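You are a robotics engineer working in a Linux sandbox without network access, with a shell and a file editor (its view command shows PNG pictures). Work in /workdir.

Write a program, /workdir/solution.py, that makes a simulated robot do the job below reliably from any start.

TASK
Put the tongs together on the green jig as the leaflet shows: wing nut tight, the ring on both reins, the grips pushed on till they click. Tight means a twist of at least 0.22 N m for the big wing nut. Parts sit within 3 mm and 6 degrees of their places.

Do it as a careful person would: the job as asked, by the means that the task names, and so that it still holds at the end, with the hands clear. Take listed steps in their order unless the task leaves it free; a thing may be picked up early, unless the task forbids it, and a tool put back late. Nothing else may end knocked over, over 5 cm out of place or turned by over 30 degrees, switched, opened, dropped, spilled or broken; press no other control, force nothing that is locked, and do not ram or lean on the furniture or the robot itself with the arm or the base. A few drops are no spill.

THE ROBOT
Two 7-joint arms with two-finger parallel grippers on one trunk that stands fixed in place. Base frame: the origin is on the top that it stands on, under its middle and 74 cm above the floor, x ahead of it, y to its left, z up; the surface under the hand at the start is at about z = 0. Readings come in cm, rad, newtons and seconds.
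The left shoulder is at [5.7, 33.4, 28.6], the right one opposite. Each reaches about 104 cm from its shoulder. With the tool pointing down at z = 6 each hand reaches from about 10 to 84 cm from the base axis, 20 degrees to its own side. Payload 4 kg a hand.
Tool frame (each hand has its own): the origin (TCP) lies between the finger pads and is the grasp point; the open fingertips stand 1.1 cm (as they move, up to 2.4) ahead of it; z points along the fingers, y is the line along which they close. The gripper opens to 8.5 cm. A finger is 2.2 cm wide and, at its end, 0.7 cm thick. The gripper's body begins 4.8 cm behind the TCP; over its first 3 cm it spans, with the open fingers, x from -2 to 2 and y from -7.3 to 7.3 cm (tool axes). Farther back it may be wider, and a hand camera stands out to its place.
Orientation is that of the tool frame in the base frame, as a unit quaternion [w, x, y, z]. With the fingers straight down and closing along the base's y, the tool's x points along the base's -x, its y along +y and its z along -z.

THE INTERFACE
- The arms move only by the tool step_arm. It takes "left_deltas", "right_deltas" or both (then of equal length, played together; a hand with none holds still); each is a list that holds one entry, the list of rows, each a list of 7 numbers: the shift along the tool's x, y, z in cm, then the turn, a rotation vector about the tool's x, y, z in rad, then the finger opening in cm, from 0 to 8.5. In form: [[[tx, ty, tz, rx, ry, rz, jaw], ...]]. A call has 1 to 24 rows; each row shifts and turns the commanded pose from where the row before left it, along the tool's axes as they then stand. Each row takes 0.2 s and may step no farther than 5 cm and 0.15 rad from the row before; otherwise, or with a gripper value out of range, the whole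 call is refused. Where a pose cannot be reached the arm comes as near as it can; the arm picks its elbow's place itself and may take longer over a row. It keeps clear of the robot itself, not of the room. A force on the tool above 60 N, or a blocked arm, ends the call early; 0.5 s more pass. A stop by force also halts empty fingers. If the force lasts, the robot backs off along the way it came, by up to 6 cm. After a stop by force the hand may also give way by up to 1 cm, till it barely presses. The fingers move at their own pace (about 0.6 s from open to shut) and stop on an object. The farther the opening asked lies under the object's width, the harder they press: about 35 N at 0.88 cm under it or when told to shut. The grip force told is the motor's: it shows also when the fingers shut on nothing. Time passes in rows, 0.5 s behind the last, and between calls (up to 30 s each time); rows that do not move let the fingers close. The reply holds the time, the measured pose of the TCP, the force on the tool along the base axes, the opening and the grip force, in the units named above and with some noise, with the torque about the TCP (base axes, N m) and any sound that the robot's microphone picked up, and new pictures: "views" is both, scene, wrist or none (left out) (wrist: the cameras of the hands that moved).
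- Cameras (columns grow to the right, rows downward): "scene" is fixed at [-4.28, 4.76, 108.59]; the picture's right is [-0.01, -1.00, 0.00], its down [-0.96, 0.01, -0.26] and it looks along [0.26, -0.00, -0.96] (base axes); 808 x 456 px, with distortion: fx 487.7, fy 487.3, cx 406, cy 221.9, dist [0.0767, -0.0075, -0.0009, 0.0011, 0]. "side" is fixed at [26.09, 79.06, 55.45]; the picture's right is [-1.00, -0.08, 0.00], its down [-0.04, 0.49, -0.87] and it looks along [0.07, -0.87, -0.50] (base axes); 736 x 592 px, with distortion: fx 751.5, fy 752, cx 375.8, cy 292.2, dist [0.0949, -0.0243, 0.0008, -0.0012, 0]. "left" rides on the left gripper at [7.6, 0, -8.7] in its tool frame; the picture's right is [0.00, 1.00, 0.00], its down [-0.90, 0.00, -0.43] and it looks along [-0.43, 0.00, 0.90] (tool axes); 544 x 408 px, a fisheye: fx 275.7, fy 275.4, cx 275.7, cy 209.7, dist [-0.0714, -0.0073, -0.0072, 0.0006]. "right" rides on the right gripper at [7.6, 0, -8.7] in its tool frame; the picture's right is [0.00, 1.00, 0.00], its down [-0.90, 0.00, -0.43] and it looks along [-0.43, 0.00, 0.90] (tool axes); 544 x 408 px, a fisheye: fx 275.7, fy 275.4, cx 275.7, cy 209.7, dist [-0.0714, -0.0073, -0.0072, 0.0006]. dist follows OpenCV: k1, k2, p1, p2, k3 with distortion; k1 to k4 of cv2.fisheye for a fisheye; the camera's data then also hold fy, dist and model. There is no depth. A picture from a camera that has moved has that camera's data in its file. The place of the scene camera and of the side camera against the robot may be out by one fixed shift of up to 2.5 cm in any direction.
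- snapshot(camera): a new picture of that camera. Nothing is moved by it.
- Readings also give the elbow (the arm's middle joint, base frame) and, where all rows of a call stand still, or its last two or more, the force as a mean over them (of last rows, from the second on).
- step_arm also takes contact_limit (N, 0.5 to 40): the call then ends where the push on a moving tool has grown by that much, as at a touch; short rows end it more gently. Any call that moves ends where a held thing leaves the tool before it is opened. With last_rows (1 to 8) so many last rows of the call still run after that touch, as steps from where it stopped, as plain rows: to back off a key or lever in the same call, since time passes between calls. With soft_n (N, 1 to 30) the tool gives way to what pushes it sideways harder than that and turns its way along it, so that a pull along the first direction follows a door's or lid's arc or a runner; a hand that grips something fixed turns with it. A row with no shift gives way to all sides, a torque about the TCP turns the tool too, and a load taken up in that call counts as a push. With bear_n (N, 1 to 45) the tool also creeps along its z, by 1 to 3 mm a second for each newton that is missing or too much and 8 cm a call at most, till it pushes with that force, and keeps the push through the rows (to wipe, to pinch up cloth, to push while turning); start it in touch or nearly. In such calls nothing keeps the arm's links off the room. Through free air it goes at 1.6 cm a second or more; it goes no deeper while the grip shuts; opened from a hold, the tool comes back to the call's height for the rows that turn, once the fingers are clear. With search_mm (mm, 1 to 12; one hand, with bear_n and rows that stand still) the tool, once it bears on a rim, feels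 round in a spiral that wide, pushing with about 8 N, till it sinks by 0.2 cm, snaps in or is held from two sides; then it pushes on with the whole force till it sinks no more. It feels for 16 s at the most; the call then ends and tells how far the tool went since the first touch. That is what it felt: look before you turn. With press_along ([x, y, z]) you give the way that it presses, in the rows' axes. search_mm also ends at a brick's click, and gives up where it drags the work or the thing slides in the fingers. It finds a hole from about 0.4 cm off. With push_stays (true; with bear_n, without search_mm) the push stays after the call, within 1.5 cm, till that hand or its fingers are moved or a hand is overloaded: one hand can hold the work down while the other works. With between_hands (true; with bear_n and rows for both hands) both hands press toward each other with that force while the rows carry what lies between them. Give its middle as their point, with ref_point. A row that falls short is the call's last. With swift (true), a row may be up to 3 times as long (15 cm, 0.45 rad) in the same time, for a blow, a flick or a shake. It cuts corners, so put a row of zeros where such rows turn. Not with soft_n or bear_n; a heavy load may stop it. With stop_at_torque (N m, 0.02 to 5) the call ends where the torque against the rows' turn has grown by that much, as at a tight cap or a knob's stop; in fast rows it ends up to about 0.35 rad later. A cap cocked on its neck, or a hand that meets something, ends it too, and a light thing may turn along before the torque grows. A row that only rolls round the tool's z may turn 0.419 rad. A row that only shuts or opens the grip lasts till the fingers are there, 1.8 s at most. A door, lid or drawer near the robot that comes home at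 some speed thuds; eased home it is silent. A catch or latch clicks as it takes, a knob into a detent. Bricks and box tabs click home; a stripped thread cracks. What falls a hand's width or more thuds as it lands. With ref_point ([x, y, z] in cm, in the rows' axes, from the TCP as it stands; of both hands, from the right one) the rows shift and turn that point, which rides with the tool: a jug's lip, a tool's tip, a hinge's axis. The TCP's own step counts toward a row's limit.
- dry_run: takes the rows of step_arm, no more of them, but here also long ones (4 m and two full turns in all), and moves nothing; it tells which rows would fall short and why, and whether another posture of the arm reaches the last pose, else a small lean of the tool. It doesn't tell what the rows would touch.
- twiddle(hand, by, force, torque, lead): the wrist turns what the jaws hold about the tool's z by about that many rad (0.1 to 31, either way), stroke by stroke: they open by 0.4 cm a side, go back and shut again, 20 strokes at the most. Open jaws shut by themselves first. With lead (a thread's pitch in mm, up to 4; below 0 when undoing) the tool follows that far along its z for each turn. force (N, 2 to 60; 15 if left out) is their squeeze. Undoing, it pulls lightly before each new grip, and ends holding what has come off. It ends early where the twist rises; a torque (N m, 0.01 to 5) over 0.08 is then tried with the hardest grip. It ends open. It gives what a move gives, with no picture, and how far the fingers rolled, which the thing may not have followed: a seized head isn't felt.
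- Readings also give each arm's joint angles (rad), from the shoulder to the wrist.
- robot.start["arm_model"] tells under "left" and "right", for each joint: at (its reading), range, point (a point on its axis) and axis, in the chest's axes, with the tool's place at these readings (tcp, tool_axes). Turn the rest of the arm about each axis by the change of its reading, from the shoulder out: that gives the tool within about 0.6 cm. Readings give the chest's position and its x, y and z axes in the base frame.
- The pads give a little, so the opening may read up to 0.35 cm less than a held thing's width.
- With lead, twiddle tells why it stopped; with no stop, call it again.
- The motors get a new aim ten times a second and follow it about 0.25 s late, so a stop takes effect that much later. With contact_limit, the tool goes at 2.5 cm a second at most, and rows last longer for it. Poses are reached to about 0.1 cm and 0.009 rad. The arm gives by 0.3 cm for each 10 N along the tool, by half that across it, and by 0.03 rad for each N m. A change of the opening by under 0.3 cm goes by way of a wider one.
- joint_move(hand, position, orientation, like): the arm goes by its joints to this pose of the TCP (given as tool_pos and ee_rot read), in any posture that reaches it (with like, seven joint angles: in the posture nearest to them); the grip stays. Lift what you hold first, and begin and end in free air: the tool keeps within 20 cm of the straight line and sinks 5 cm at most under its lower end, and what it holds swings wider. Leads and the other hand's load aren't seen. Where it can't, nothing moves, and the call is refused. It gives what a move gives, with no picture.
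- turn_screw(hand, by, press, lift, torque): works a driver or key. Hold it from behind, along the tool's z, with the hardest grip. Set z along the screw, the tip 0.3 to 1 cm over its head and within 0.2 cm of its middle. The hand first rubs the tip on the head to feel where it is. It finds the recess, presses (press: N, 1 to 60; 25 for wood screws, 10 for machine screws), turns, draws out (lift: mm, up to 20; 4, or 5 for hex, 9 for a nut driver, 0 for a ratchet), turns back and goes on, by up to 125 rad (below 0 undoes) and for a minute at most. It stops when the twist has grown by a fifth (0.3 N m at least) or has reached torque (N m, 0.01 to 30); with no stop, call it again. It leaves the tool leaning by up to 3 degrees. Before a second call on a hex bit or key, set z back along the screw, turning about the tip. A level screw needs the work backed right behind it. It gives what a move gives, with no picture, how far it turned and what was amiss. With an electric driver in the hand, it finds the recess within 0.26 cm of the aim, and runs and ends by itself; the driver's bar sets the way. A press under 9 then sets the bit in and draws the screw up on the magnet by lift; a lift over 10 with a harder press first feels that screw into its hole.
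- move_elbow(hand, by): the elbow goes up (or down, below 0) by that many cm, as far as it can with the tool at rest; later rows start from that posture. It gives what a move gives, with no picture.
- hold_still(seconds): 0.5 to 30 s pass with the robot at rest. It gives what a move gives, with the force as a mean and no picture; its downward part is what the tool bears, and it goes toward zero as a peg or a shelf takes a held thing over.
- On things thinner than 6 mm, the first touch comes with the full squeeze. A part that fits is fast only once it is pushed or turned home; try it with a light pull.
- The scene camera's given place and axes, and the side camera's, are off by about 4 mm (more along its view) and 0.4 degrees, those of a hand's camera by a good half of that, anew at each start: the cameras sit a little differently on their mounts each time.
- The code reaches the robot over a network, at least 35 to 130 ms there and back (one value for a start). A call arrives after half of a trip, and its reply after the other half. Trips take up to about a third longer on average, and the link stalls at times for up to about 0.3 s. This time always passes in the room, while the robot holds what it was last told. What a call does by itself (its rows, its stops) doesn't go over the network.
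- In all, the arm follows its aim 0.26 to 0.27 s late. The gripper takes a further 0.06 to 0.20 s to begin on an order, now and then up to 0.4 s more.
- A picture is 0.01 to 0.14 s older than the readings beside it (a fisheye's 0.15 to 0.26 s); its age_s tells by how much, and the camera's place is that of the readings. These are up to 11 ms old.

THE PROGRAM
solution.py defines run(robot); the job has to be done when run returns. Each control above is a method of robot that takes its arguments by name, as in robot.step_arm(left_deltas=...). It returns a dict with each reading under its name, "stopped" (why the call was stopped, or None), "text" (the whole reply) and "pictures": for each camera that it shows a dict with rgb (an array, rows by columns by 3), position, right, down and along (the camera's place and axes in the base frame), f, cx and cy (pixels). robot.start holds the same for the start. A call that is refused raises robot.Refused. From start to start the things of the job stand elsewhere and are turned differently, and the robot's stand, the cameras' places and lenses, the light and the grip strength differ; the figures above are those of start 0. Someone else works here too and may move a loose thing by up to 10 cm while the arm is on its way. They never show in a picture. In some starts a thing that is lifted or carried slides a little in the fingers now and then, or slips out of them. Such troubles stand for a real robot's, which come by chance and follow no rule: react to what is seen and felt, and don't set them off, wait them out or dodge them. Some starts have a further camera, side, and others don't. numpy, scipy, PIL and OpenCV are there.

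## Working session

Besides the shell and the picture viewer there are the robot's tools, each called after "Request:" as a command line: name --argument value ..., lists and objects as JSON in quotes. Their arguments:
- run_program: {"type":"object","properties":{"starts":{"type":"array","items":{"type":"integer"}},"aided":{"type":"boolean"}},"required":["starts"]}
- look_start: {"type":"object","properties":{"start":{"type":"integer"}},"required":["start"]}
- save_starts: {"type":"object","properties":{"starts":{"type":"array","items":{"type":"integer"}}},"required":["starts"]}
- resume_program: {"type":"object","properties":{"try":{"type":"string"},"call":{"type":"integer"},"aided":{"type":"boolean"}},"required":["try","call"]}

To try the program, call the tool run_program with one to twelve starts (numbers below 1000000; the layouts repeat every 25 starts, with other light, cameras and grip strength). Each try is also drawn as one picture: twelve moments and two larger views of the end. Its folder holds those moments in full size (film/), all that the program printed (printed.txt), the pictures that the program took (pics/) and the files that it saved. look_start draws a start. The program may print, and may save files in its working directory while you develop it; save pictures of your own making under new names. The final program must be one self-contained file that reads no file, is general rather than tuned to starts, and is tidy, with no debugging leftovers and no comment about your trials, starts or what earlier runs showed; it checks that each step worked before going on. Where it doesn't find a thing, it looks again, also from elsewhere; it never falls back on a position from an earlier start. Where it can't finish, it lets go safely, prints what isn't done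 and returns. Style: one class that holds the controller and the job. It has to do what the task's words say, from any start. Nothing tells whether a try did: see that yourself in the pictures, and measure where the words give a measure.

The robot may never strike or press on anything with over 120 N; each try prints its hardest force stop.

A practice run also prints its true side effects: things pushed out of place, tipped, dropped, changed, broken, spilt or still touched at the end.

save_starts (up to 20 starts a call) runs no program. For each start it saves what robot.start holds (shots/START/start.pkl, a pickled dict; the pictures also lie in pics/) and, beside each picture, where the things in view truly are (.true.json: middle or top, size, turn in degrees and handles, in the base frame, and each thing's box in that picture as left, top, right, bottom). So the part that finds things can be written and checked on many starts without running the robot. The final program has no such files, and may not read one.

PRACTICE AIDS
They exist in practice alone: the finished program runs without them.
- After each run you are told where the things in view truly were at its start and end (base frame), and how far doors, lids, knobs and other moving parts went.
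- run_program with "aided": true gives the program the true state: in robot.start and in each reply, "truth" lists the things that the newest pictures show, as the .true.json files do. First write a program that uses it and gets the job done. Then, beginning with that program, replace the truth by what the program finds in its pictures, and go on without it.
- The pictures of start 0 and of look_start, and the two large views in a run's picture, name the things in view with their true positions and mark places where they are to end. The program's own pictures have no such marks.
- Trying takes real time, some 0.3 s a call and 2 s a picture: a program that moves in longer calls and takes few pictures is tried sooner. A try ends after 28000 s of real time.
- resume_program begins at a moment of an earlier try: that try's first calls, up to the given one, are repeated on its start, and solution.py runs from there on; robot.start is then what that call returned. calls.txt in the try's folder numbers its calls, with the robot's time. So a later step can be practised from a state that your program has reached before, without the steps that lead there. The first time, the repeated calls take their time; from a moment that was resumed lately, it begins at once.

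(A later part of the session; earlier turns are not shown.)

```bash
cd /workdir; ls; wc -l src/*; ls runs | tail -5; cat dev/build.sh; cat src/a_head.py
```

```text
__pycache__
dev
pics
runs
shots
solution.py
src
start0
  353 src/a_head.py
   77 src/a_tables.py
  191 src/b_arm.py
  278 src/c_see.py
  121 src/d_plan.py
  247 src/e_job.py
    1 src/order
 1268 total
032_start4
033_start4
034_start4
035_start4
036_start1
#!/bin/bash
# build.sh [final] | [RUN CALL [experiment.py]] | [- - experiment.py]
cd /workdir/src; cat $(cat order) > ../solution.py
if [ "$1" != final ]; then
  echo; echo "_RESUME = '$1', '$2'" >> ../solution.py; cat ../dev/debug.py >> ../solution.py; [ -n "$3" ] && cat "$3" >> ../solution.py
fi
python3 -m py_compile ../solution.py && wc -l ../solution.py
"""Put the tongs together on the green jig.

Lengths are in cm, angles in rad, forces in N. Poses are 4 x 4 matrices. The jig's frame has its origin
on the table under the bolt's pocket and its x axis along the reins.
"""
from functools import lru_cache
from itertools import chain, islice, product
from operator import attrgetter
from types import SimpleNamespace as Record

import cv2
import numpy as np
from numpy.linalg import inv, norm
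from scipy.ndimage import distance_transform_edt
from scipy.optimize import least_squares
from scipy.spatial import ConvexHull
from scipy.spatial.transform import Rotation

PI = np.pi
DEGREE = PI / 180
UP = np.array([0.0, 0.0, 1.0])
FLIP = np.diag([-1.0, 1.0, -1.0, 1.0])

# Mean and spread of log(red / green), log(green / blue) and log(brightness), relative to the table.
COLOURS = {
    "table": ((0.0, 0.0, -0.1), (0.035, 0.06, 0.3)),
    "green": ((-0.58, -0.1, -0.45), (0.12, 0.08, 0.42)),
    "brown": ((0.13, 0.05, -0.5), (0.045, 0.08, 0.3)),
    "orange": ((0.29, 0.26, -0.35), (0.08, 0.13, 0.35)),
    "brass": ((0.08, 0.58, -0.3), (0.07, 0.24, 0.45)),
    "steel": ((-0.13, -0.27, -0.1), (0.05, 0.09, 0.4)),
    "black": ((-0.11, -0.26, -0.95), (0.07, 0.11, 0.33)),
    "paper": ((-0.14, -0.23, 0.4), (0.03, 0.05, 0.22)),
}


# ---------------------------------------------------------------------------------------------- geometry

def pose(position=(0, 0, 0), turn=(0, 0, 0)):
    """A pose from a position and a rotation vector."""
    matrix = np.eye(4)
    matrix[:3, :3] = cv2.Rodrigues(np.array(turn, float))[0]
    matrix[:3, 3] = position
    return matrix


def level(position, yaw=0.0):
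    return pose(position, yaw * UP)


def raised(frame, height):
    return pose(height * UP) @ frame


def moved(frame, points):
    return points @ frame[:3, :3].T + frame[:3, 3]


def turn_of(frame):
    return Rotation.from_matrix(frame[:3, :3]).as_rotvec()


def apart(first, second):
    """The distance and the angle between two poses."""
    return norm(first[:3, 3] - second[:3, 3]), norm(turn_of(inv(first) @ second))


def box(x0, x1, y0, y1, z0, z1):
    return np.array(list(product((x0, x1), (y0, y1), (z0, z1))), float)


def lathe(profile, at=(0, 0), sides=20):
    """Corners of an upright turned body; the profile lists heights and radii (across the flats)."""
    angles = (np.arange(sides) + 0.5) * 2 * PI / sides
    unit = np.c_[np.cos(angles), np.sin(angles)] / np.cos(PI / sides)
    return np.array([[*(at + radius * way), height] for height, radius in profile for way in unit])


def rod(*sections, sides=8):
    """Corners of a bar that runs along x through sections (x, y, z, radius)."""
    return np.vstack([lathe([(x, radius)], (y, z), sides)[:, [2, 0, 1]] for x, y, z, radius in sections])


def extruded(section, half, axis):
    return np.vstack([np.insert(np.array(section, float), axis, side, axis=1) for side in (-half, half)])


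def shape(pieces, spacing=0.3, yaws=(0, 2 * PI), cell=0.25):
    """A thing made of convex pieces (corners, colour), with points along its edges.

    A piece of colour "any" is traced by its edges alone; one without a colour only takes up room.
    The thing is looked for on a grid of this cell size, within this range of yaws.
    """
    solids, edges, colours = [], [], []
    for corners, colour in pieces:
        hull = ConvexHull(corners)
        low, high = corners.min(0), corners.max(0)
        planes = np.vstack([hull.equations, np.c_[np.eye(3), -high], np.c_[-np.eye(3), low]])
        solids.append(Record(planes=np.unique(planes.round(5), axis=0), colour=colour,
                             centre=(low + high) / 2, radius=norm(high - low) / 2))
        for face, corner in product(range(len(hull.simplices)), range(3)):
            other = hull.neighbors[face, corner]
            normals = hull.equations[[face, other], :3]
            if other > face and normals[0] @ normals[1] < 0.9995:
                a, b = corners[np.delete(hull.simplices[face], corner)]
                count = int(norm(b - a) / spacing) + 1
                edges += [[a + (b - a) * (k + 0.5) / count, (b - a) / count, *normals] for k in range(count)]
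                colours += [colour or ""] * count
    edges = np.array(edges)
    return Record(solids=solids, points=edges[:, 0], steps=edges[:, 1], normals=edges[:, 2:],
                  colours=np.array(colours), radius=norm(edges[:, 0], axis=1).max(),
                  low=edges[:, 0].min(0), high=edges[:, 0].max(0), yaws=yaws, cell=cell)


def fingertip(opening):
    """How far the fingertips stand ahead of the TCP."""
    return 1.1 + 0.92 * (np.sqrt(5.715 ** 2 - (opening / 2 - 0.49) ** 2) - 4.3)


@lru_cache(None)
def hand_shape(opening):
    gap, end = opening / 2, fingertip(opening)
    pad = [(gap, end), (gap + 0.7, end), (gap + 1.0, end - 0.8), (gap + 1.0, end - 3.8), (gap, end - 3.8)]
    swing = 0.6 - np.arcsin((gap - 0.49) / 5.715)
    y, z = 3.06 + 3.17 * np.cos(swing), -8.35 + 3.17 * np.sin(swing)
    links = [(gap + 0.1, end - 4.1), (gap + 0.8, end - 3.7), (gap + 2.8, end - 4.4), (gap + 3.1, end - 5.2),
             (y + 0.7, z + 0.3), (y + 0.5, z - 0.6), (3.0, -9.2), (0.6, -8.0)]
    pieces = [extruded(section, half, 0) * (1, side, 1)
              for section, half in ((pad, 1.1), (links, 1.95)) for side in (-1, 1)]
    pieces += [box(-2, 2, -3.6, 3.6, -9, -4.9), lathe([(-6.2, 2.0), (-8.0, 3.8), (-11.0, 4.5), (-31.0, 4.6)], sides=8),
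               box(4, 9.8, -1.7, 1.7, -12.5, -7.4), box(-7, -3, -2, 2, -14, -8.5), box(3, 8.4, -4.7, 4.7, -16, -12.5)]
    return shape([(corners, None) for corners in pieces], spacing=0.5)


def tong_half(side):
    rein = [(1.3, -0.55, -0.55, 0.45), (2.7, -1.1, -0.38, 0.56), (4.9, -1.73, 0, 0.55), (8.3, -2.32, 0, 0.5),
            (19.75, -2.32, 0, 0.44)]
    pieces = [(lathe([(-0.97, 1.65), (-0.13, 1.65)]), "steel"), (lathe([(-0.97, 0.55), (-0.13, 0.55)]), "any"),
              (box(-7.45, -2.2, 0.21, 1.0, -0.97, 0.97), "steel"), (box(-2.4, -1, 0.21, 1.0, -0.97, -0.13), None),
              (rod((19.7, -2.32, 0, 0.33), (23.3, -2.32, 0, 0.31), (23.8, -2.32, 0, 0.15)), "steel")]
    pieces += [(rod(a, b), "steel") for a, b in zip(rein, rein[1:])]
    return shape([(corners * (1, side, side), colour) for corners, colour in pieces], cell=0.35)


def washer(radius, colour):
    return shape([(lathe([(0, radius), (0.23, radius)]), colour), (lathe([(0, 0.54), (0.23, 0.54)]), "any")],
                 yaws=(0, 0))


WING = extruded([(0.7, 0.25), (1.1, 0.2), (1.75, 0.75), (2.3, 1.5), (2.25, 1.9), (1.9, 2.15), (1.55, 2.0),
                 (0.7, 0.85)], 0.17, 1)
RING = extruded([(y * a, z * b) for y, z in ((3.25, 0.48), (3.1, 0.76), (2.85, 0.89))
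                 for a, b in product((-1, 1), repeat=2)], 0.7, 0)
GRIP = shape([(rod((-3.05, 0, 0, 0.88), (-2.5, 0, 0, 1.1), (3.8, 0, 0, 1.1), (4.25, 0, 0, 0.85)), "orange"),
              (rod((-4.25, 0, 0, 0.9), (-3.05, 0, 0, 0.9), sides=20), "brass")])
SHAPES = {
    "leaflet": shape([(extruded([(-9.65, 0), (-9.3, 0), (9.65, 26.1), (9.65, 26.5)], 21, 0), "paper"),
                      (extruded([(-9.0, 0), (9.65, 0), (9.65, 25.7)], 21, 0), None)],
                     spacing=1.0, yaws=(-0.75 * PI, -0.25 * PI), cell=0.6),
    "jig": shape([(box(-4.95, 15.97, -4.95, 4.95, 0, 0.65), "green"), (box(-2, 2, -2, 2, 0.65, 3.36), "green"),
                  (box(-2, 2, -2, 2, 3.36, 3.85), "steel"), (box(-0.97, 0.97, -0.97, 0.97, 3.8, 3.86), "any"),
                  (box(12.55, 14.5, -3.66, 3.66, 0.65, 4.48), "green")]
                 + [(box(12.55, 14.5, y - 0.4, y + 0.4, 4.4, 5.6), None) for y in (-3.2, -1.4, 1.4, 3.2)]
                 + [(lathe([(0.65, 0.58), (1.15, 0.58)], at, 6), "any") for at in product((-3.7, 10), (-3.82, 3.82))],
                 spacing=0.4, cell=0.5),
    "rest": shape([(box(-12.5, 12.5, -6, 6, 0, 0.6), None)]
                  + [(box(x - 0.8, x + 0.8, -6, 6, 0.6, top), None) for x, top in ((-11.4, 1.6), (4.1, 2.1), (11.4, 2.1))],
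                  spacing=0.5),
    "peg board": shape([(box(-5.5, 5.5, -2.5, 2.5, 0, 0.8), "brown")]
                       + [(lathe([(0.8, 0.7), (2.2, 0.7)], (x, 0), 8), None) for x in (-3, 3)], yaws=(0, PI)),
    "bolt": shape([(box(-0.85, 0.85, -0.85, 0.85, 0, 0.68), "black"),
                   (lathe([(0.68, 0.49), (4.15, 0.49), (4.3, 0.38)], sides=16), "steel")], spacing=0.2, yaws=(0, PI / 2)),
    "lower half": tong_half(1),
    "upper half": tong_half(-1),
    "brass washer": washer(1.3, "brass"),
    "steel washer": washer(1.17, "steel"),
    "wing nut": shape([(lathe([(0, 0.9), (1.0, 0.86)]), "steel"), (lathe([(0.9, 0.5), (1.01, 0.5)]), "any"),
                       (WING, "steel"), (WING * (-1, 1, 1), "steel")], spacing=0.2, yaws=(0, PI)),
    "ring": shape([(RING, "black")], yaws=(0, PI)),
    "first grip": GRIP,
    "second grip": GRIP,
}
TRUNK = shape([(corners, None) for corners in (
    lathe([(0, 4.7), (6.3, 4.7), (9, 3)], sides=12), box(-10, 7.2, -2.4, 2.4, 8.7, 10.4),
    np.vstack([box(-1, 3, -2, 2, 9, 10), box(-22, -18, -2, 2, 69, 70)]))], spacing=0.8)


def gap_between(first, first_pose, second, second_pose, enough):
    """The distance between two things, up to `enough`; below zero where they overlap."""
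    gap = enough
    for a, b, relative in ((first, second, inv(second_pose) @ first_pose),
                           (second, first, inv(first_pose) @ second_pose)):
        points = moved(relative, a.points)
        points = points[((points > b.low - gap) & (points < b.high + gap)).all(1)]
        for solid in b.solids if len(points) else ():
            near = points[((points - solid.centre) ** 2).sum(1) < (solid.radius + gap) ** 2]
            if len(near):
                gap = min(gap, (near @ solid.planes[:, :3].T + solid.planes[:, 3]).max(1).min())
    return gap


def clearance(thing, frame, others):
    """The least distance from a thing to others (shape, pose, margin), less their margins."""
    return min(gap_between(thing, frame, other, place, margin + 3) - margin for other, place, margin in others)


def lowest(thing, frame):
    return (thing.points @ frame[2, :3]).min() + frame[2, 3]


def on_table(thing, frame):
    return raised(frame, -lowest(thing, frame))


def overhang(tool):
    """A cost for a hand that reaches out over the side of the worktop, where there may be a wall."""
    sideways = moved(tool, hand_shape(8.5).points)[:, 1]
    return max(WORKTOP[0, 1] - sideways.min(), sideways.max() - WORKTOP[1, 1], 0) / 2


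def hidden(points, eye, things):
    """Which points are hidden from the eye by things (shape, pose, margin)."""
    result = np.zeros(len(points), bool)
    for thing, frame, margin in things:
        local, lens = moved(inv(frame), points), moved(inv(frame), eye)
        ways = lens - local
        lengths = (ways ** 2).sum(1)
        for solid in thing.solids:
            normals, offsets = solid.planes[:, :3], solid.planes[:, 3] - margin
            if (normals @ lens + offsets).max() < 0:
                continue
            offset = local - solid.centre
            along = np.clip(-(offset * ways).sum(1) / lengths, 0, 1)
            near = ((offset + along[:, None] * ways) ** 2).sum(1) < (solid.radius + 2 * abs(margin)) ** 2
            near = np.flatnonzero(near & ~result)
            slope = ways[near] @ normals.T + 1e-9
            cross = -(local[near] @ normals.T + offsets) / slope
            result[near] = (np.where(slope < 0, cross, 0).max(1, initial=0)
                            < np.where(slope > 0, cross, 1).min(1, initial=1))
    return result


def plan_view(thing, frame, count=110):
    """Points (position, colour, weight) that a thing covers from above, and points just beside it."""
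    cell, size = thing.cell / 2, int(thing.radius / thing.cell) * 2 + 14
    grid = np.stack(np.meshgrid(*[np.arange(-size, size + 1) * cell] * 2), -1)
    top, bottom = np.full(grid.shape[:2], -99.0), np.full(grid.shape[:2], 99.0)
    colours = np.full(grid.shape[:2], "", "U8")
    for solid in (solid for solid in thing.solids if solid.colour):
        normals = solid.planes[:, :3] @ frame[:3, :3].T + 1e-7 * UP
        heights = -(grid @ normals[:, :2].T + solid.planes[:, 3]) / normals[:, 2]
        high, low = heights[..., normals[:, 2] > 0].min(-1), heights[..., normals[:, 2] < 0].max(-1)
        over = (low < high) & (high > top - 1e-3)
        top[over], colours[over] = high[over], solid.colour
        bottom = np.where(low < high, np.minimum(bottom, low), bottom)
    away, nearest = distance_transform_edt(top == -99, return_indices=True)
    samples, random = [], np.random.default_rng(0)
    areas = {colour: np.sum(colours == colour) for colour in COLOURS if colour in colours}
    for colour, area in areas.items():
        share = np.sqrt(area) / np.sqrt(list(areas.values())).sum()
        beside = (away >= 4) & (away <= 7) & (colours[tuple(nearest)] == colour)
        for region, heights, sign in ((colours == colour, top, 1), (beside, ((top + bottom) / 2)[tuple(nearest)], -1)):
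            region &= heights < 10
            spots = random.permutation(np.c_[grid[region], heights[region]])[:int(count * share) + 1]
            samples += [(spot, colour, sign * share / len(spots)) for spot in spots]
    return samples


# ---------------------------------------------------------------------------------------------- pictures

def project(view, points, camera=None):
    """Pixel positions of points; those out of the lens's field land far outside the picture."""
    local = moved(inv(view.camera if camera is None else camera), points)
    x, y, z = local[..., 0], local[..., 1], local[..., 2]
    off_axis = np.hypot(x, y) + 1e-9
    angle = np.arctan2(off_axis, z)
    if view.fisheye:
        scale = angle * np.polyval([*view.lens[::-1], 1], angle ** 2) / off_axis
        x, y = x * scale, y * scale
    else:
        k1, k2, p1, p2, k3 = view.lens
        x, y = x / np.maximum(z, 0.1), y / np.maximum(z, 0.1)
        square = x * x + y * y
        scale = np.polyval([k3, k2, k1, 1], square)
        x, y = (x * scale + 2 * p1 * x * y + p2 * (square + 2 * x * x),
                y * scale + p1 * (square + 2 * y * y) + 2 * p2 * x * y)
    return np.where(angle[..., None] < 1.1, np.stack([x, y], -1) * view.focal + view.centre, -999.0)


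def in_picture(view, pixels):
    inside = ((pixels > 4) & (pixels < np.array(view.rgb.shape[1::-1]) - 5)).all(-1)
    return inside & (norm(pixels - view.centre, axis=-1) < (255 if view.fisheye else np.inf))


def lookup(image, pixels):
    return cv2.remap(image, pixels.astype(np.float32), None, cv2.INTER_LINEAR)


def colour_shares(rgb, table):
    """For each colour, how likely each pixel is to show it, given the colour of the table."""
    logs = np.log(cv2.GaussianBlur(rgb, (0, 0), 0.6) + 4) - np.log(table + 4)
    tones = np.dstack([logs[..., 0] - logs[..., 1], logs[..., 1] - logs[..., 2], logs.mean(2)])
    odds = {colour: ((1 + (((tones - mean) / spread) ** 2).sum(2) / 8) ** -5.5 / np.prod(spread)).astype(np.float32)
            for colour, (mean, spread) in COLOURS.items()}
    odds["table"] *= 3
    total = sum(odds.values())
    shares = {colour: value / total for colour, value in odds.items()}
    shares["steel"], shares["paper"] = (shares["steel"] + shares["paper"] + 0.5 * shares["black"],
                                        shares["paper"] + 0.5 * shares["steel"])
    return shares


def trace(view, thing, frame, others, reach):
    """Match the visible edges of a thing with edges in the picture, up to `reach` pixels away."""
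    eye = view.camera[:3, 3]
    facing = np.einsum("ijk,ik->ij", thing.normals, moved(inv(frame), eye) - thing.points) > 0
    sharp = (thing.normals[:, 0] * thing.normals[:, 1]).sum(1) < 0.5
    outline = facing[:, 0] != facing[:, 1]
    index = np.flatnonzero((outline | (facing.all(1) & sharp)) & (thing.colours != ""))
    points = moved(frame, thing.points[index])
    seen = in_picture(view, project(view, points)) & ~hidden(points, eye, [(thing, frame, -0.04), *others])
    expected, index = len(index), index[seen]
    if len(index) < 8:
        return None
    local = thing.points[index]
    pixels, ahead, out = (project(view, moved(frame, local + step))
                          for step in (0, thing.steps[index], 0.05 * thing.normals[index].sum(1)))
    length = norm(ahead - pixels, axis=1) + 1e-9
    across = (ahead - pixels)[:, ::-1] * (1, -1) / length[:, None]
    across *= np.where(((out - pixels) * across).sum(1) < 0, -1, 1)[:, None]
    offsets = np.arange(-reach - 2, reach + 2.1, 0.5)
    lines = pixels[:, None] + offsets[:, None] * across[:, None]
    tones, share = lookup(view.tones, lines), np.zeros(lines.shape[:2])
    for colour in set(thing.colours[index]) & set(COLOURS):
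        chosen = thing.colours[index] == colour
        share[chosen] = lookup(view.shares[colour], lines[chosen])
    slope = 0.4 * norm(tones[:, 4:] - tones[:, :-4], axis=2) / (tones[..., 0].mean(1, keepdims=True) + 20)
    before, strength, after = slope[:, 1:-3], slope[:, 2:-2], slope[:, 3:-1]
    contrast = (share[:, :-8] + share[:, 1:-7] - share[:, 7:-1] - share[:, 8:]) / 2
    peaks = strength * (strength >= np.maximum(before, after))
    merit = np.sqrt(peaks) * (0.6 + np.maximum(contrast, -0.3)) * np.exp(-0.5 * (offsets[4:-4] / reach) ** 2)
    best = np.arange(len(index)), merit.argmax(1)
    bend = np.maximum(2 * strength[best] - before[best] - after[best], 1e-6)
    shift = offsets[4:-4][best[1]] + np.clip(0.25 * (after[best] - before[best]) / bend, -0.25, 0.25)
    weight, tolerance = np.minimum(length / 3, 1), max(0.06 * view.focal[0] / norm(eye - frame[:3, 3]), 1)
    match = np.sqrt(np.clip((peaks[best] - 0.03) / 0.1, 0, 1)) * np.exp(-0.5 * (shift / tolerance) ** 2)
    rim = weight * outline[index] * np.isin(thing.colours[index], list(COLOURS))
    sides = -np.sign(offsets) * (np.abs(np.abs(offsets) - 2.5) < 0.6) / 3
    return Record(points=local, pixels=pixels + shift[:, None] * across, across=across, seen=len(index) / expected,
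                  weight=np.sqrt(weight) * np.clip((peaks[best] - 0.04) / 0.16, 0, 1),
                  support=np.average(match, weights=weight), contrast=rim @ share @ sides / (rim.sum() + 1e-9))
```

```bash
cd /workdir; cat src/a_tables.py src/b_arm.py
```

```text
def holds(point, angles, width, depth, cost=0.0, mounts=True, sink=0.0):
    """Ways to grip a part at a point, closing along these angles, the fingertips `depth` past the point.

    A hold that `mounts` is good enough to put the part in its seat; the others only serve to move it.
    The fingers `sink` so much farther unless they touch what the part lies on.
    """
    return [Record(point=np.array(point), across=np.array([np.cos(angle), np.sin(angle), 0]), width=width,
                   depth=depth, opening=round(width + margin, 1), cost=cost + extra, mounts=mounts, sink=sink)
            for angle in np.multiply(angles, DEGREE) for margin, extra in ((1.5, 0), (0.8, 0.7))]


def part(seat, entry, ways, rests=0.0, holder=None, topples=(), yaws=1, force=4.0, feel=False, short=0.5, drop=0.0):
    """A part: its seat in the jig's frame, the way back from there to where it enters, and its holds.

    It lies ready at the height `rests`, on its `holder`; `topples` are the turns, in degrees, that it may lie in
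    after a fall. It fits at so many `yaws`, is pushed till it meets `force`, may have to `feel` for its hole,
    may seem to end up to `short` of its seat, and may be let go `drop` above it.
    """
    return Record(seat=np.array(seat, float), entry=np.array(entry, float), holds=ways, rests=rests, holder=holder,
                  topples=[pose(turn=np.multiply(turn, DEGREE)) for turn in topples], yaws=yaws, force=force,
                  feel=feel, short=short, drop=drop)


def rein_holds(side):
    return (holds((4.3, 1.56 * side, 0), [90 + 16 * side], 1.16, 0.9)
            + holds((6.6, 2.03 * side, 0), [90 + 10 * side], 1.1, 0.9, 0.8)
            + holds((9.5, 2.32 * side, 0), [90], 1.0, 0.35, 2.5))


AROUND = range(0, 180, 30)
NUT_HOLDS = (holds((0, 0, 0.6), [90], 1.75, 0.45) + holds((0, 0, 1.6), [0], 4.6, 0.8, 1.0, mounts=False)
             + [hold for end in (-1.8, 1.8) for hold in holds((end, 0, 1.6), [90], 0.34, 0.6, 1.5, mounts=False)])
RING_HOLDS = (holds((0, 0, 0), [90], 6.6, 0.65) + holds((0, 0, 0), [90], 6.6, 0.15, 1.5)
              + [hold for end in (0, -2, 2) for hold in holds((0, end, 0.6), [0], 1.4, 0.7, abs(end) / 2, False)])
GRIP_HOLDS = [hold for along in (0, -1.2, 1.6) for depth in (0.75, 0.25)
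              for hold in holds((along, 0, 0), [90], 2.2, depth, 0.5 * abs(along) + 2 * (0.75 - depth))]
WASHER = dict(rests=2.2, holder="peg board", topples=[(0, 0, 0)], yaws=12, force=3, feel=True, drop=1.2)
HALF = dict(rests=2.58, topples=[(0, 0, 0), (180, 0, 0)], feel=True)
PARTS = {
    "bolt": part((0, 0, 3.38), (0, 0, 1.8), holds((0, 0, 2.4), AROUND, 0.96, 1.0),
                 topples=[(0, 96, 0)], yaws=4, feel=True, short=0.24),
    "lower half": part((0, 0, 5.08), (0, 0, 4.8), rein_holds(-1), **HALF),
    "brass washer": part((0, 0, 4.95), (0, 0, 3.9), holds((0, 0, 0.12), AROUND, 2.6, 0.02, sink=0.4), **WASHER),
    "upper half": part((0, 0, 5.08), (0, 0, 3.8), rein_holds(1), **HALF),
    "steel washer": part((0, 0, 6.05), (0, 0, 2.8), holds((0, 0, 0.12), AROUND, 2.34, 0.02, sink=0.4), **WASHER),
    "wing nut": part((0, 0, 7.2), (0, 0, 1.7), NUT_HOLDS, topples=[(92, 0, 0), (119, 0, 0)], yaws=12, force=3),
    "ring": part((17.1, 0, 5.05), (8.6, 0, 0), RING_HOLDS, rests=0.97, topples=[(0, 90, 0)], yaws=2, force=8),
    "first grip": part((24.08, 2.32, 5.08), (5, 0, 0), GRIP_HOLDS, rests=1.1, force=14),
    "second grip": part((24.08, -2.32, 5.08), (5, 0, 0), GRIP_HOLDS, rests=1.1, force=14),
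}
ON_REST = {"lower half": pose((-6.4, -2.2, 2.58)), "upper half": pose((-6.4, 2.2, 2.58))}
NUT_DOWN = 6.3
NUT_TORQUE = 0.45
NUT_STROKES = 9
NUDGES = [(0, 0), (0, 0), (0.15, 0), (-0.15, 0), (0, 0.15), (0, -0.15), (0.2, 0.2), (-0.2, -0.2)]

WORKTOP = np.array([(2.0, -70.0), (76.0, 60.0)])
CAMERA_PLACE = np.array([7.6, 0, -8.65])
SAFE_HEIGHT = 10.0
TILTS = np.array([0, -15, 15, -30, 30, -45, 45, -60, 60]) * DEGREE

# How well a thing's edges and colours must match a picture.
PLAUSIBLE, LIKELY, CERTAIN = 0.44, 0.56, 0.69
UNSEEN = Record(pose=np.eye(4), quality=0.0, seen=0.0)
quality = attrgetter("quality")

# Expected spreads of a pose: shifts along, and turns about, the axes x, y and z.
FIXED = (0, 0, 0, 0, 0, 0)
ON_TABLE = (1.0, 1.0, 0, 0, 0, 0.3)
ANYHOW = (1.0, 1.0, 0.3, 0.1, 0.1, 0.3)
IN_SEAT = (0.3, 0.3, 0.1, 0.03, 0.03, 0.05)
CLAMPED = (0.1, 0.1, 0, 0, 0, 0.02)
IN_HAND = (0, 0.02, 0.3, 0.005, 0.08, 0.02)
HAND_MOUNT = (0.3, 0.3, 0.3, 0.006, 0.006, 0.006)
SCENE_MOUNT = (1.5, 1.5, 1.5, 0.004, 0.004, 0.004)


class TongsJob:
    """The controller of both arms and the steps of the job. A setback is raised as a RuntimeError."""

    def __init__(self, robot):
        self.robot, self.reading = robot, robot.start
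        self.arms = {side: self.read_arm(side) for side in ("right", "left")}
        self.places, self.mountings, self.table_colours = {}, {}, {}
        self.mounted, self.strayed, self.mirages, self.tried, self.strokes = set(), set(), [], [], 0

    # ------------------------------------------------------------------------------------------ the arms

    def read_arm(self, side):
        model, chest = self.reading["arm_model"][side], pose(self.reading["chest position"])
        chest[:3, :3] = np.transpose(self.reading["chest axes"])
        home = pose(model["tcp"])
        home[:3, :3] = Rotation.from_matrix(np.transpose(model["tool_axes"])).as_matrix()
        axes, points = np.array(model["axis"]) @ chest[:3, :3].T, moved(chest, np.array(model["point"]))
        shoulder, sign = np.array([*points[0, :2], points[1, 2]]), 1 if side == "left" else -1
        arm = Record(side=side, sign=sign, zero=np.array(model["at"]), home=chest @ home, points=points,
                     axes=axes / norm(axes, axis=1)[:, None], limits=np.array(model["range"]), shoulder=shoulder,
                     base=shape([(lathe([(0, 5), (35, 6.5)], shoulder[:2], 8), None)], spacing=1.0),
                     wrist=np.array([0, 0, moved(inv(chest @ home), points[5])[2]]),
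                     parking=level((35, 43 * sign, 30), PI) @ FLIP, postures={},
                     jaw=round(min(self.reading[side + "_gripper_width"], 8.5), 1), load=None)
        arm.aim = self.tool(arm)
        return arm

    def sense(self, arm, name):
        return np.array(self.reading[f"{arm.side}_{name}"], float)

    def tool(self, arm):
        """The measured pose of the TCP."""
        frame = pose(self.sense(arm, "tool_pos"))
        frame[:3, :3] = Rotation.from_quat(np.roll(self.sense(arm, "ee_rot"), -1)).as_matrix()
        return frame

    def hand(self, arm):
        return hand_shape(round(float(np.clip(self.sense(arm, "gripper_width"), 0, 8.5)), 1))

    def held(self, arm):
        return self.tool(arm) @ inv(arm.load.grasp)

    @staticmethod
    def linkage(arm, joints):
        """The tool's pose and the points and axes of the joints at these joint angles."""
        frame, points, axes = np.eye(4), [], []
        for point, axis, angle in zip(arm.points, arm.axes, joints - arm.zero):
            points.append(moved(frame, point))
            axes.append(frame[:3, :3] @ axis)
            step = pose(turn=axis * angle)
            step[:3, 3] = point - step[:3, :3] @ point
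            frame = frame @ step
        return frame @ arm.home, np.array(points), np.array(axes)

    def solve(self, arm, frame, swing):
        """Joint angles for a tool pose, with the elbow swung outward by this angle; None if there are none."""
        way = moved(frame, arm.wrist) - arm.shoulder
        across = np.cross(UP, way)
        across = moved(pose(turn=-swing * arm.sign * way / norm(way)), across / norm(across))
        joints = np.array([-arm.sign * np.arctan2(way[1], way[0]), 0.7, 0, 1.7, 0, 0.8, 0])
        tool, _, axes = self.linkage(arm, joints)
        joints[6] = turn_of(inv(tool) @ frame)[2] * np.sign(axes[6] @ tool[:3, 2])
        for _ in range(30):
            tool, points, axes = self.linkage(arm, joints)
            error = np.r_[(frame - tool)[:3, 3] / 30, turn_of(frame @ inv(tool)), (arm.shoulder - points[3]) @ across / 30]
            if np.abs(error).max() < 1e-3:
                return (joints + PI) % (2 * PI) - PI
            slopes = np.vstack([np.cross(axes, tool[:3, 3] - points).T / 30, axes.T,
                                np.cross(axes, points[3] - points) @ across / 30 * (np.arange(7) < 3)])
            change = slopes.T @ np.linalg.solve(slopes @ slopes.T + 1e-3 * np.eye(7), error)
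            joints = joints + change * min(1, 0.5 / np.abs(change).max())
        return None

    def posture(self, arm, frame):
        """The handiest joint angles for a tool pose and their cost, which is infinite out of reach."""
        key = (frame.round(2) + 0.0).tobytes()
        if key not in arm.postures:
            best, reach = Record(joints=None, cost=np.inf), norm(moved(frame, arm.wrist) - arm.shoulder)
            for swing in (0.25, 0, 0.5, -0.25, 0.75) if 25 < reach < 71.5 else ():
                joints = self.solve(arm, frame, swing) if abs(swing - 0.25) < best.cost else None
                if joints is not None:
                    slack = np.minimum(joints - arm.limits[:, 0], arm.limits[:, 1] - joints)
                    cost = abs(swing - 0.25) + 6 * np.maximum((0.5, 0.2, 0.4, 0.2, 0.4, 0.3, 0.5) - slack, 0).sum()
                    if (slack > (0.1, 0.1, 0.1, 0.04, 0.1, 0.1, 0.2)).all() and cost < best.cost:
                        best = Record(joints=joints, cost=cost)
            arm.postures[key] = Record(joints=best.joints, cost=best.cost + max(reach - 62, 0) / 5)
        return arm.postures[key]

    # ------------------------------------------------------------------------------------------ moving

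    def order(self, arm, control, yielding=False, **arguments):
        """Make a call that moves an arm. Only a `yielding` one may be stopped or end off its aim."""
        self.reading = getattr(self.robot, control)(**arguments)
        stopped, astray = self.reading["stopped"], apart(self.tool(arm), arm.aim)[0] > 0.7
        if stopped or astray or "bear_n" in arguments:
            arm.aim = self.tool(arm)
        if arm.load and ("left the tool" in (stopped or "") or self.sense(arm, "grip_force") < 5
                         or self.sense(arm, "gripper_width") < max(arm.load.width - 0.6, arm.load.width / 2)):
            name = arm.load.name
            self.let_go(arm)
            self.places[name] = raised(self.places[name], min(4.5 - lowest(SHAPES[name], self.places[name]), 0))
            raise RuntimeError(f"the {name} has left the fingers")
        if (stopped or astray) and not yielding:
            raise RuntimeError(f"the {arm.side} hand did not get where it was sent ({stopped})")
        return bool(stopped)

    def step(self, arm, shifts, **options):
        """Play rows of shifts and turns; they are rounded as the robot rounds them, without adding up errors."""
        grain = np.repeat((0.01, 0.0001), 3)
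        shifts = np.diff(np.round(np.cumsum(shifts, axis=0) / grain), axis=0, prepend=0) * grain
        rows = [[*shift, float(arm.jaw)] for shift in shifts.tolist()]
        return self.order(arm, "step_arm", bool(set(options) - {"views"}), **{arm.side + "_deltas": [rows]}, **options)

    def move(self, arm, frame, pace=2.0, **options):
        """Take the tool straight to a pose, `pace` cm a row; tells whether a touch ended the way early."""
        shift, turn = (inv(arm.aim) @ frame)[:3, 3], turn_of(inv(arm.aim) @ frame)
        count = int(max(norm(shift) / pace, norm(turn) / 0.12)) + 1
        if count > 24:
            halfway = arm.aim @ pose(shift / 2, turn / 2)
            return self.move(arm, halfway, pace, **options) or self.move(arm, frame, pace, **options)
        arm.aim = frame
        return self.step(arm, [np.r_[moved(pose(turn=-turn * row / count), shift), turn] / count
                               for row in range(count)], **options)

    def roll(self, arm, angle, **options):
        """Turn the tool about its own axis; tells whether it was stopped."""
        count = int(abs(angle) / 0.33) + 1
        arm.aim = arm.aim @ pose(turn=angle * UP)
        return self.step(arm, [(0, 0, 0, 0, 0, angle / count)] * count, **options)

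    def set_jaw(self, arm, opening):
        arm.jaw = opening
        self.step(arm, np.zeros((2, 6)))

    def overhead(self, frame, load=None):
        """A tool pose raised till the hand and its load are above the work."""
        bottom = lowest(hand_shape(0.0), frame)
        if load:
            bottom = min(bottom, lowest(SHAPES[load.name], frame @ inv(load.grasp)))
        return raised(frame, max(SAFE_HEIGHT - bottom, 0))

    def rise(self, arm):
        top = self.overhead(arm.aim, arm.load)
        if apart(top, arm.aim)[0] > 0.6:
            self.move(arm, top, pace=1.5)

    def obstacles(self, places, but=(), arm=None):
        """What a hand has to keep away from, as (shape, pose, margin)."""
        things = [(SHAPES[name], frame, 1.0 * (name == "leaflet")) for name, frame in places.items() if name not in but]
        things += [(TRUNK, np.eye(4), 0.7)] + [(other.base, np.eye(4), 1.5) for other in self.arms.values()]
        return things + [(hand_shape(8.5), other.parking, 4.0) for other in self.arms.values() if arm and other is not arm]

    def way_is_free(self, arm, stations):
        """Whether the hand and its load stay clear while the joints go through these angles."""
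        things = self.obstacles(self.places, arm=arm)

        def room(joints):
            tool = self.linkage(arm, joints)[0]
            movers = [(self.hand(arm), tool)]
            movers += [(SHAPES[arm.load.name], tool @ inv(arm.load.grasp))] if arm.load else []
            return min(min(lowest(*mover) - SAFE_HEIGHT + 3, clearance(*mover, things)) for mover in movers)

        needed = min(0.6, room(stations[0]) - 0.1, room(stations[-1]) - 0.1)
        return all(room(joints) > needed for start, end in zip(stations, stations[1:])
                   for joints in np.linspace(start, end, int(np.abs(end - start).max() / 0.1) + 3)[1:-1])

    def travel(self, arm, frame):
        """Go up, and by the joints to a pose in free air. The other arm makes room first."""
        for other in self.arms.values():
            if other is not arm and frame is not arm.parking:
                self.park(other)
        self.rise(arm)
        if arm.aim is frame:
            return
        start, hub = arm.aim, level((36, 20 * arm.sign, 30), PI) @ FLIP
        for route in ([], [raised(frame, 6)], [raised(start, 6), raised(frame, 6)], [hub], [raised(start, 12), hub],
                      [raised(start, 12), hub, raised(frame, 12)]):
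            stations = [self.posture(arm, station).joints for station in [*route, frame]]
            if all(joints is not None for joints in stations) and self.way_is_free(
                    arm, [self.sense(arm, "joint angles"), *stations]):
                for arm.aim, joints in zip([*route, frame], stations):
                    self.order(arm, "joint_move", hand=arm.side, position=arm.aim[:3, 3].tolist(),
                               orientation=np.roll(Rotation.from_matrix(arm.aim[:3, :3]).as_quat(), 1).tolist(),
                               like=joints.tolist())
                return
        raise RuntimeError(f"the {arm.side} hand has no free way")

    def park(self, arm):
        if apart(arm.aim, arm.parking)[0] > 1:
            self.travel(arm, arm.parking)
```

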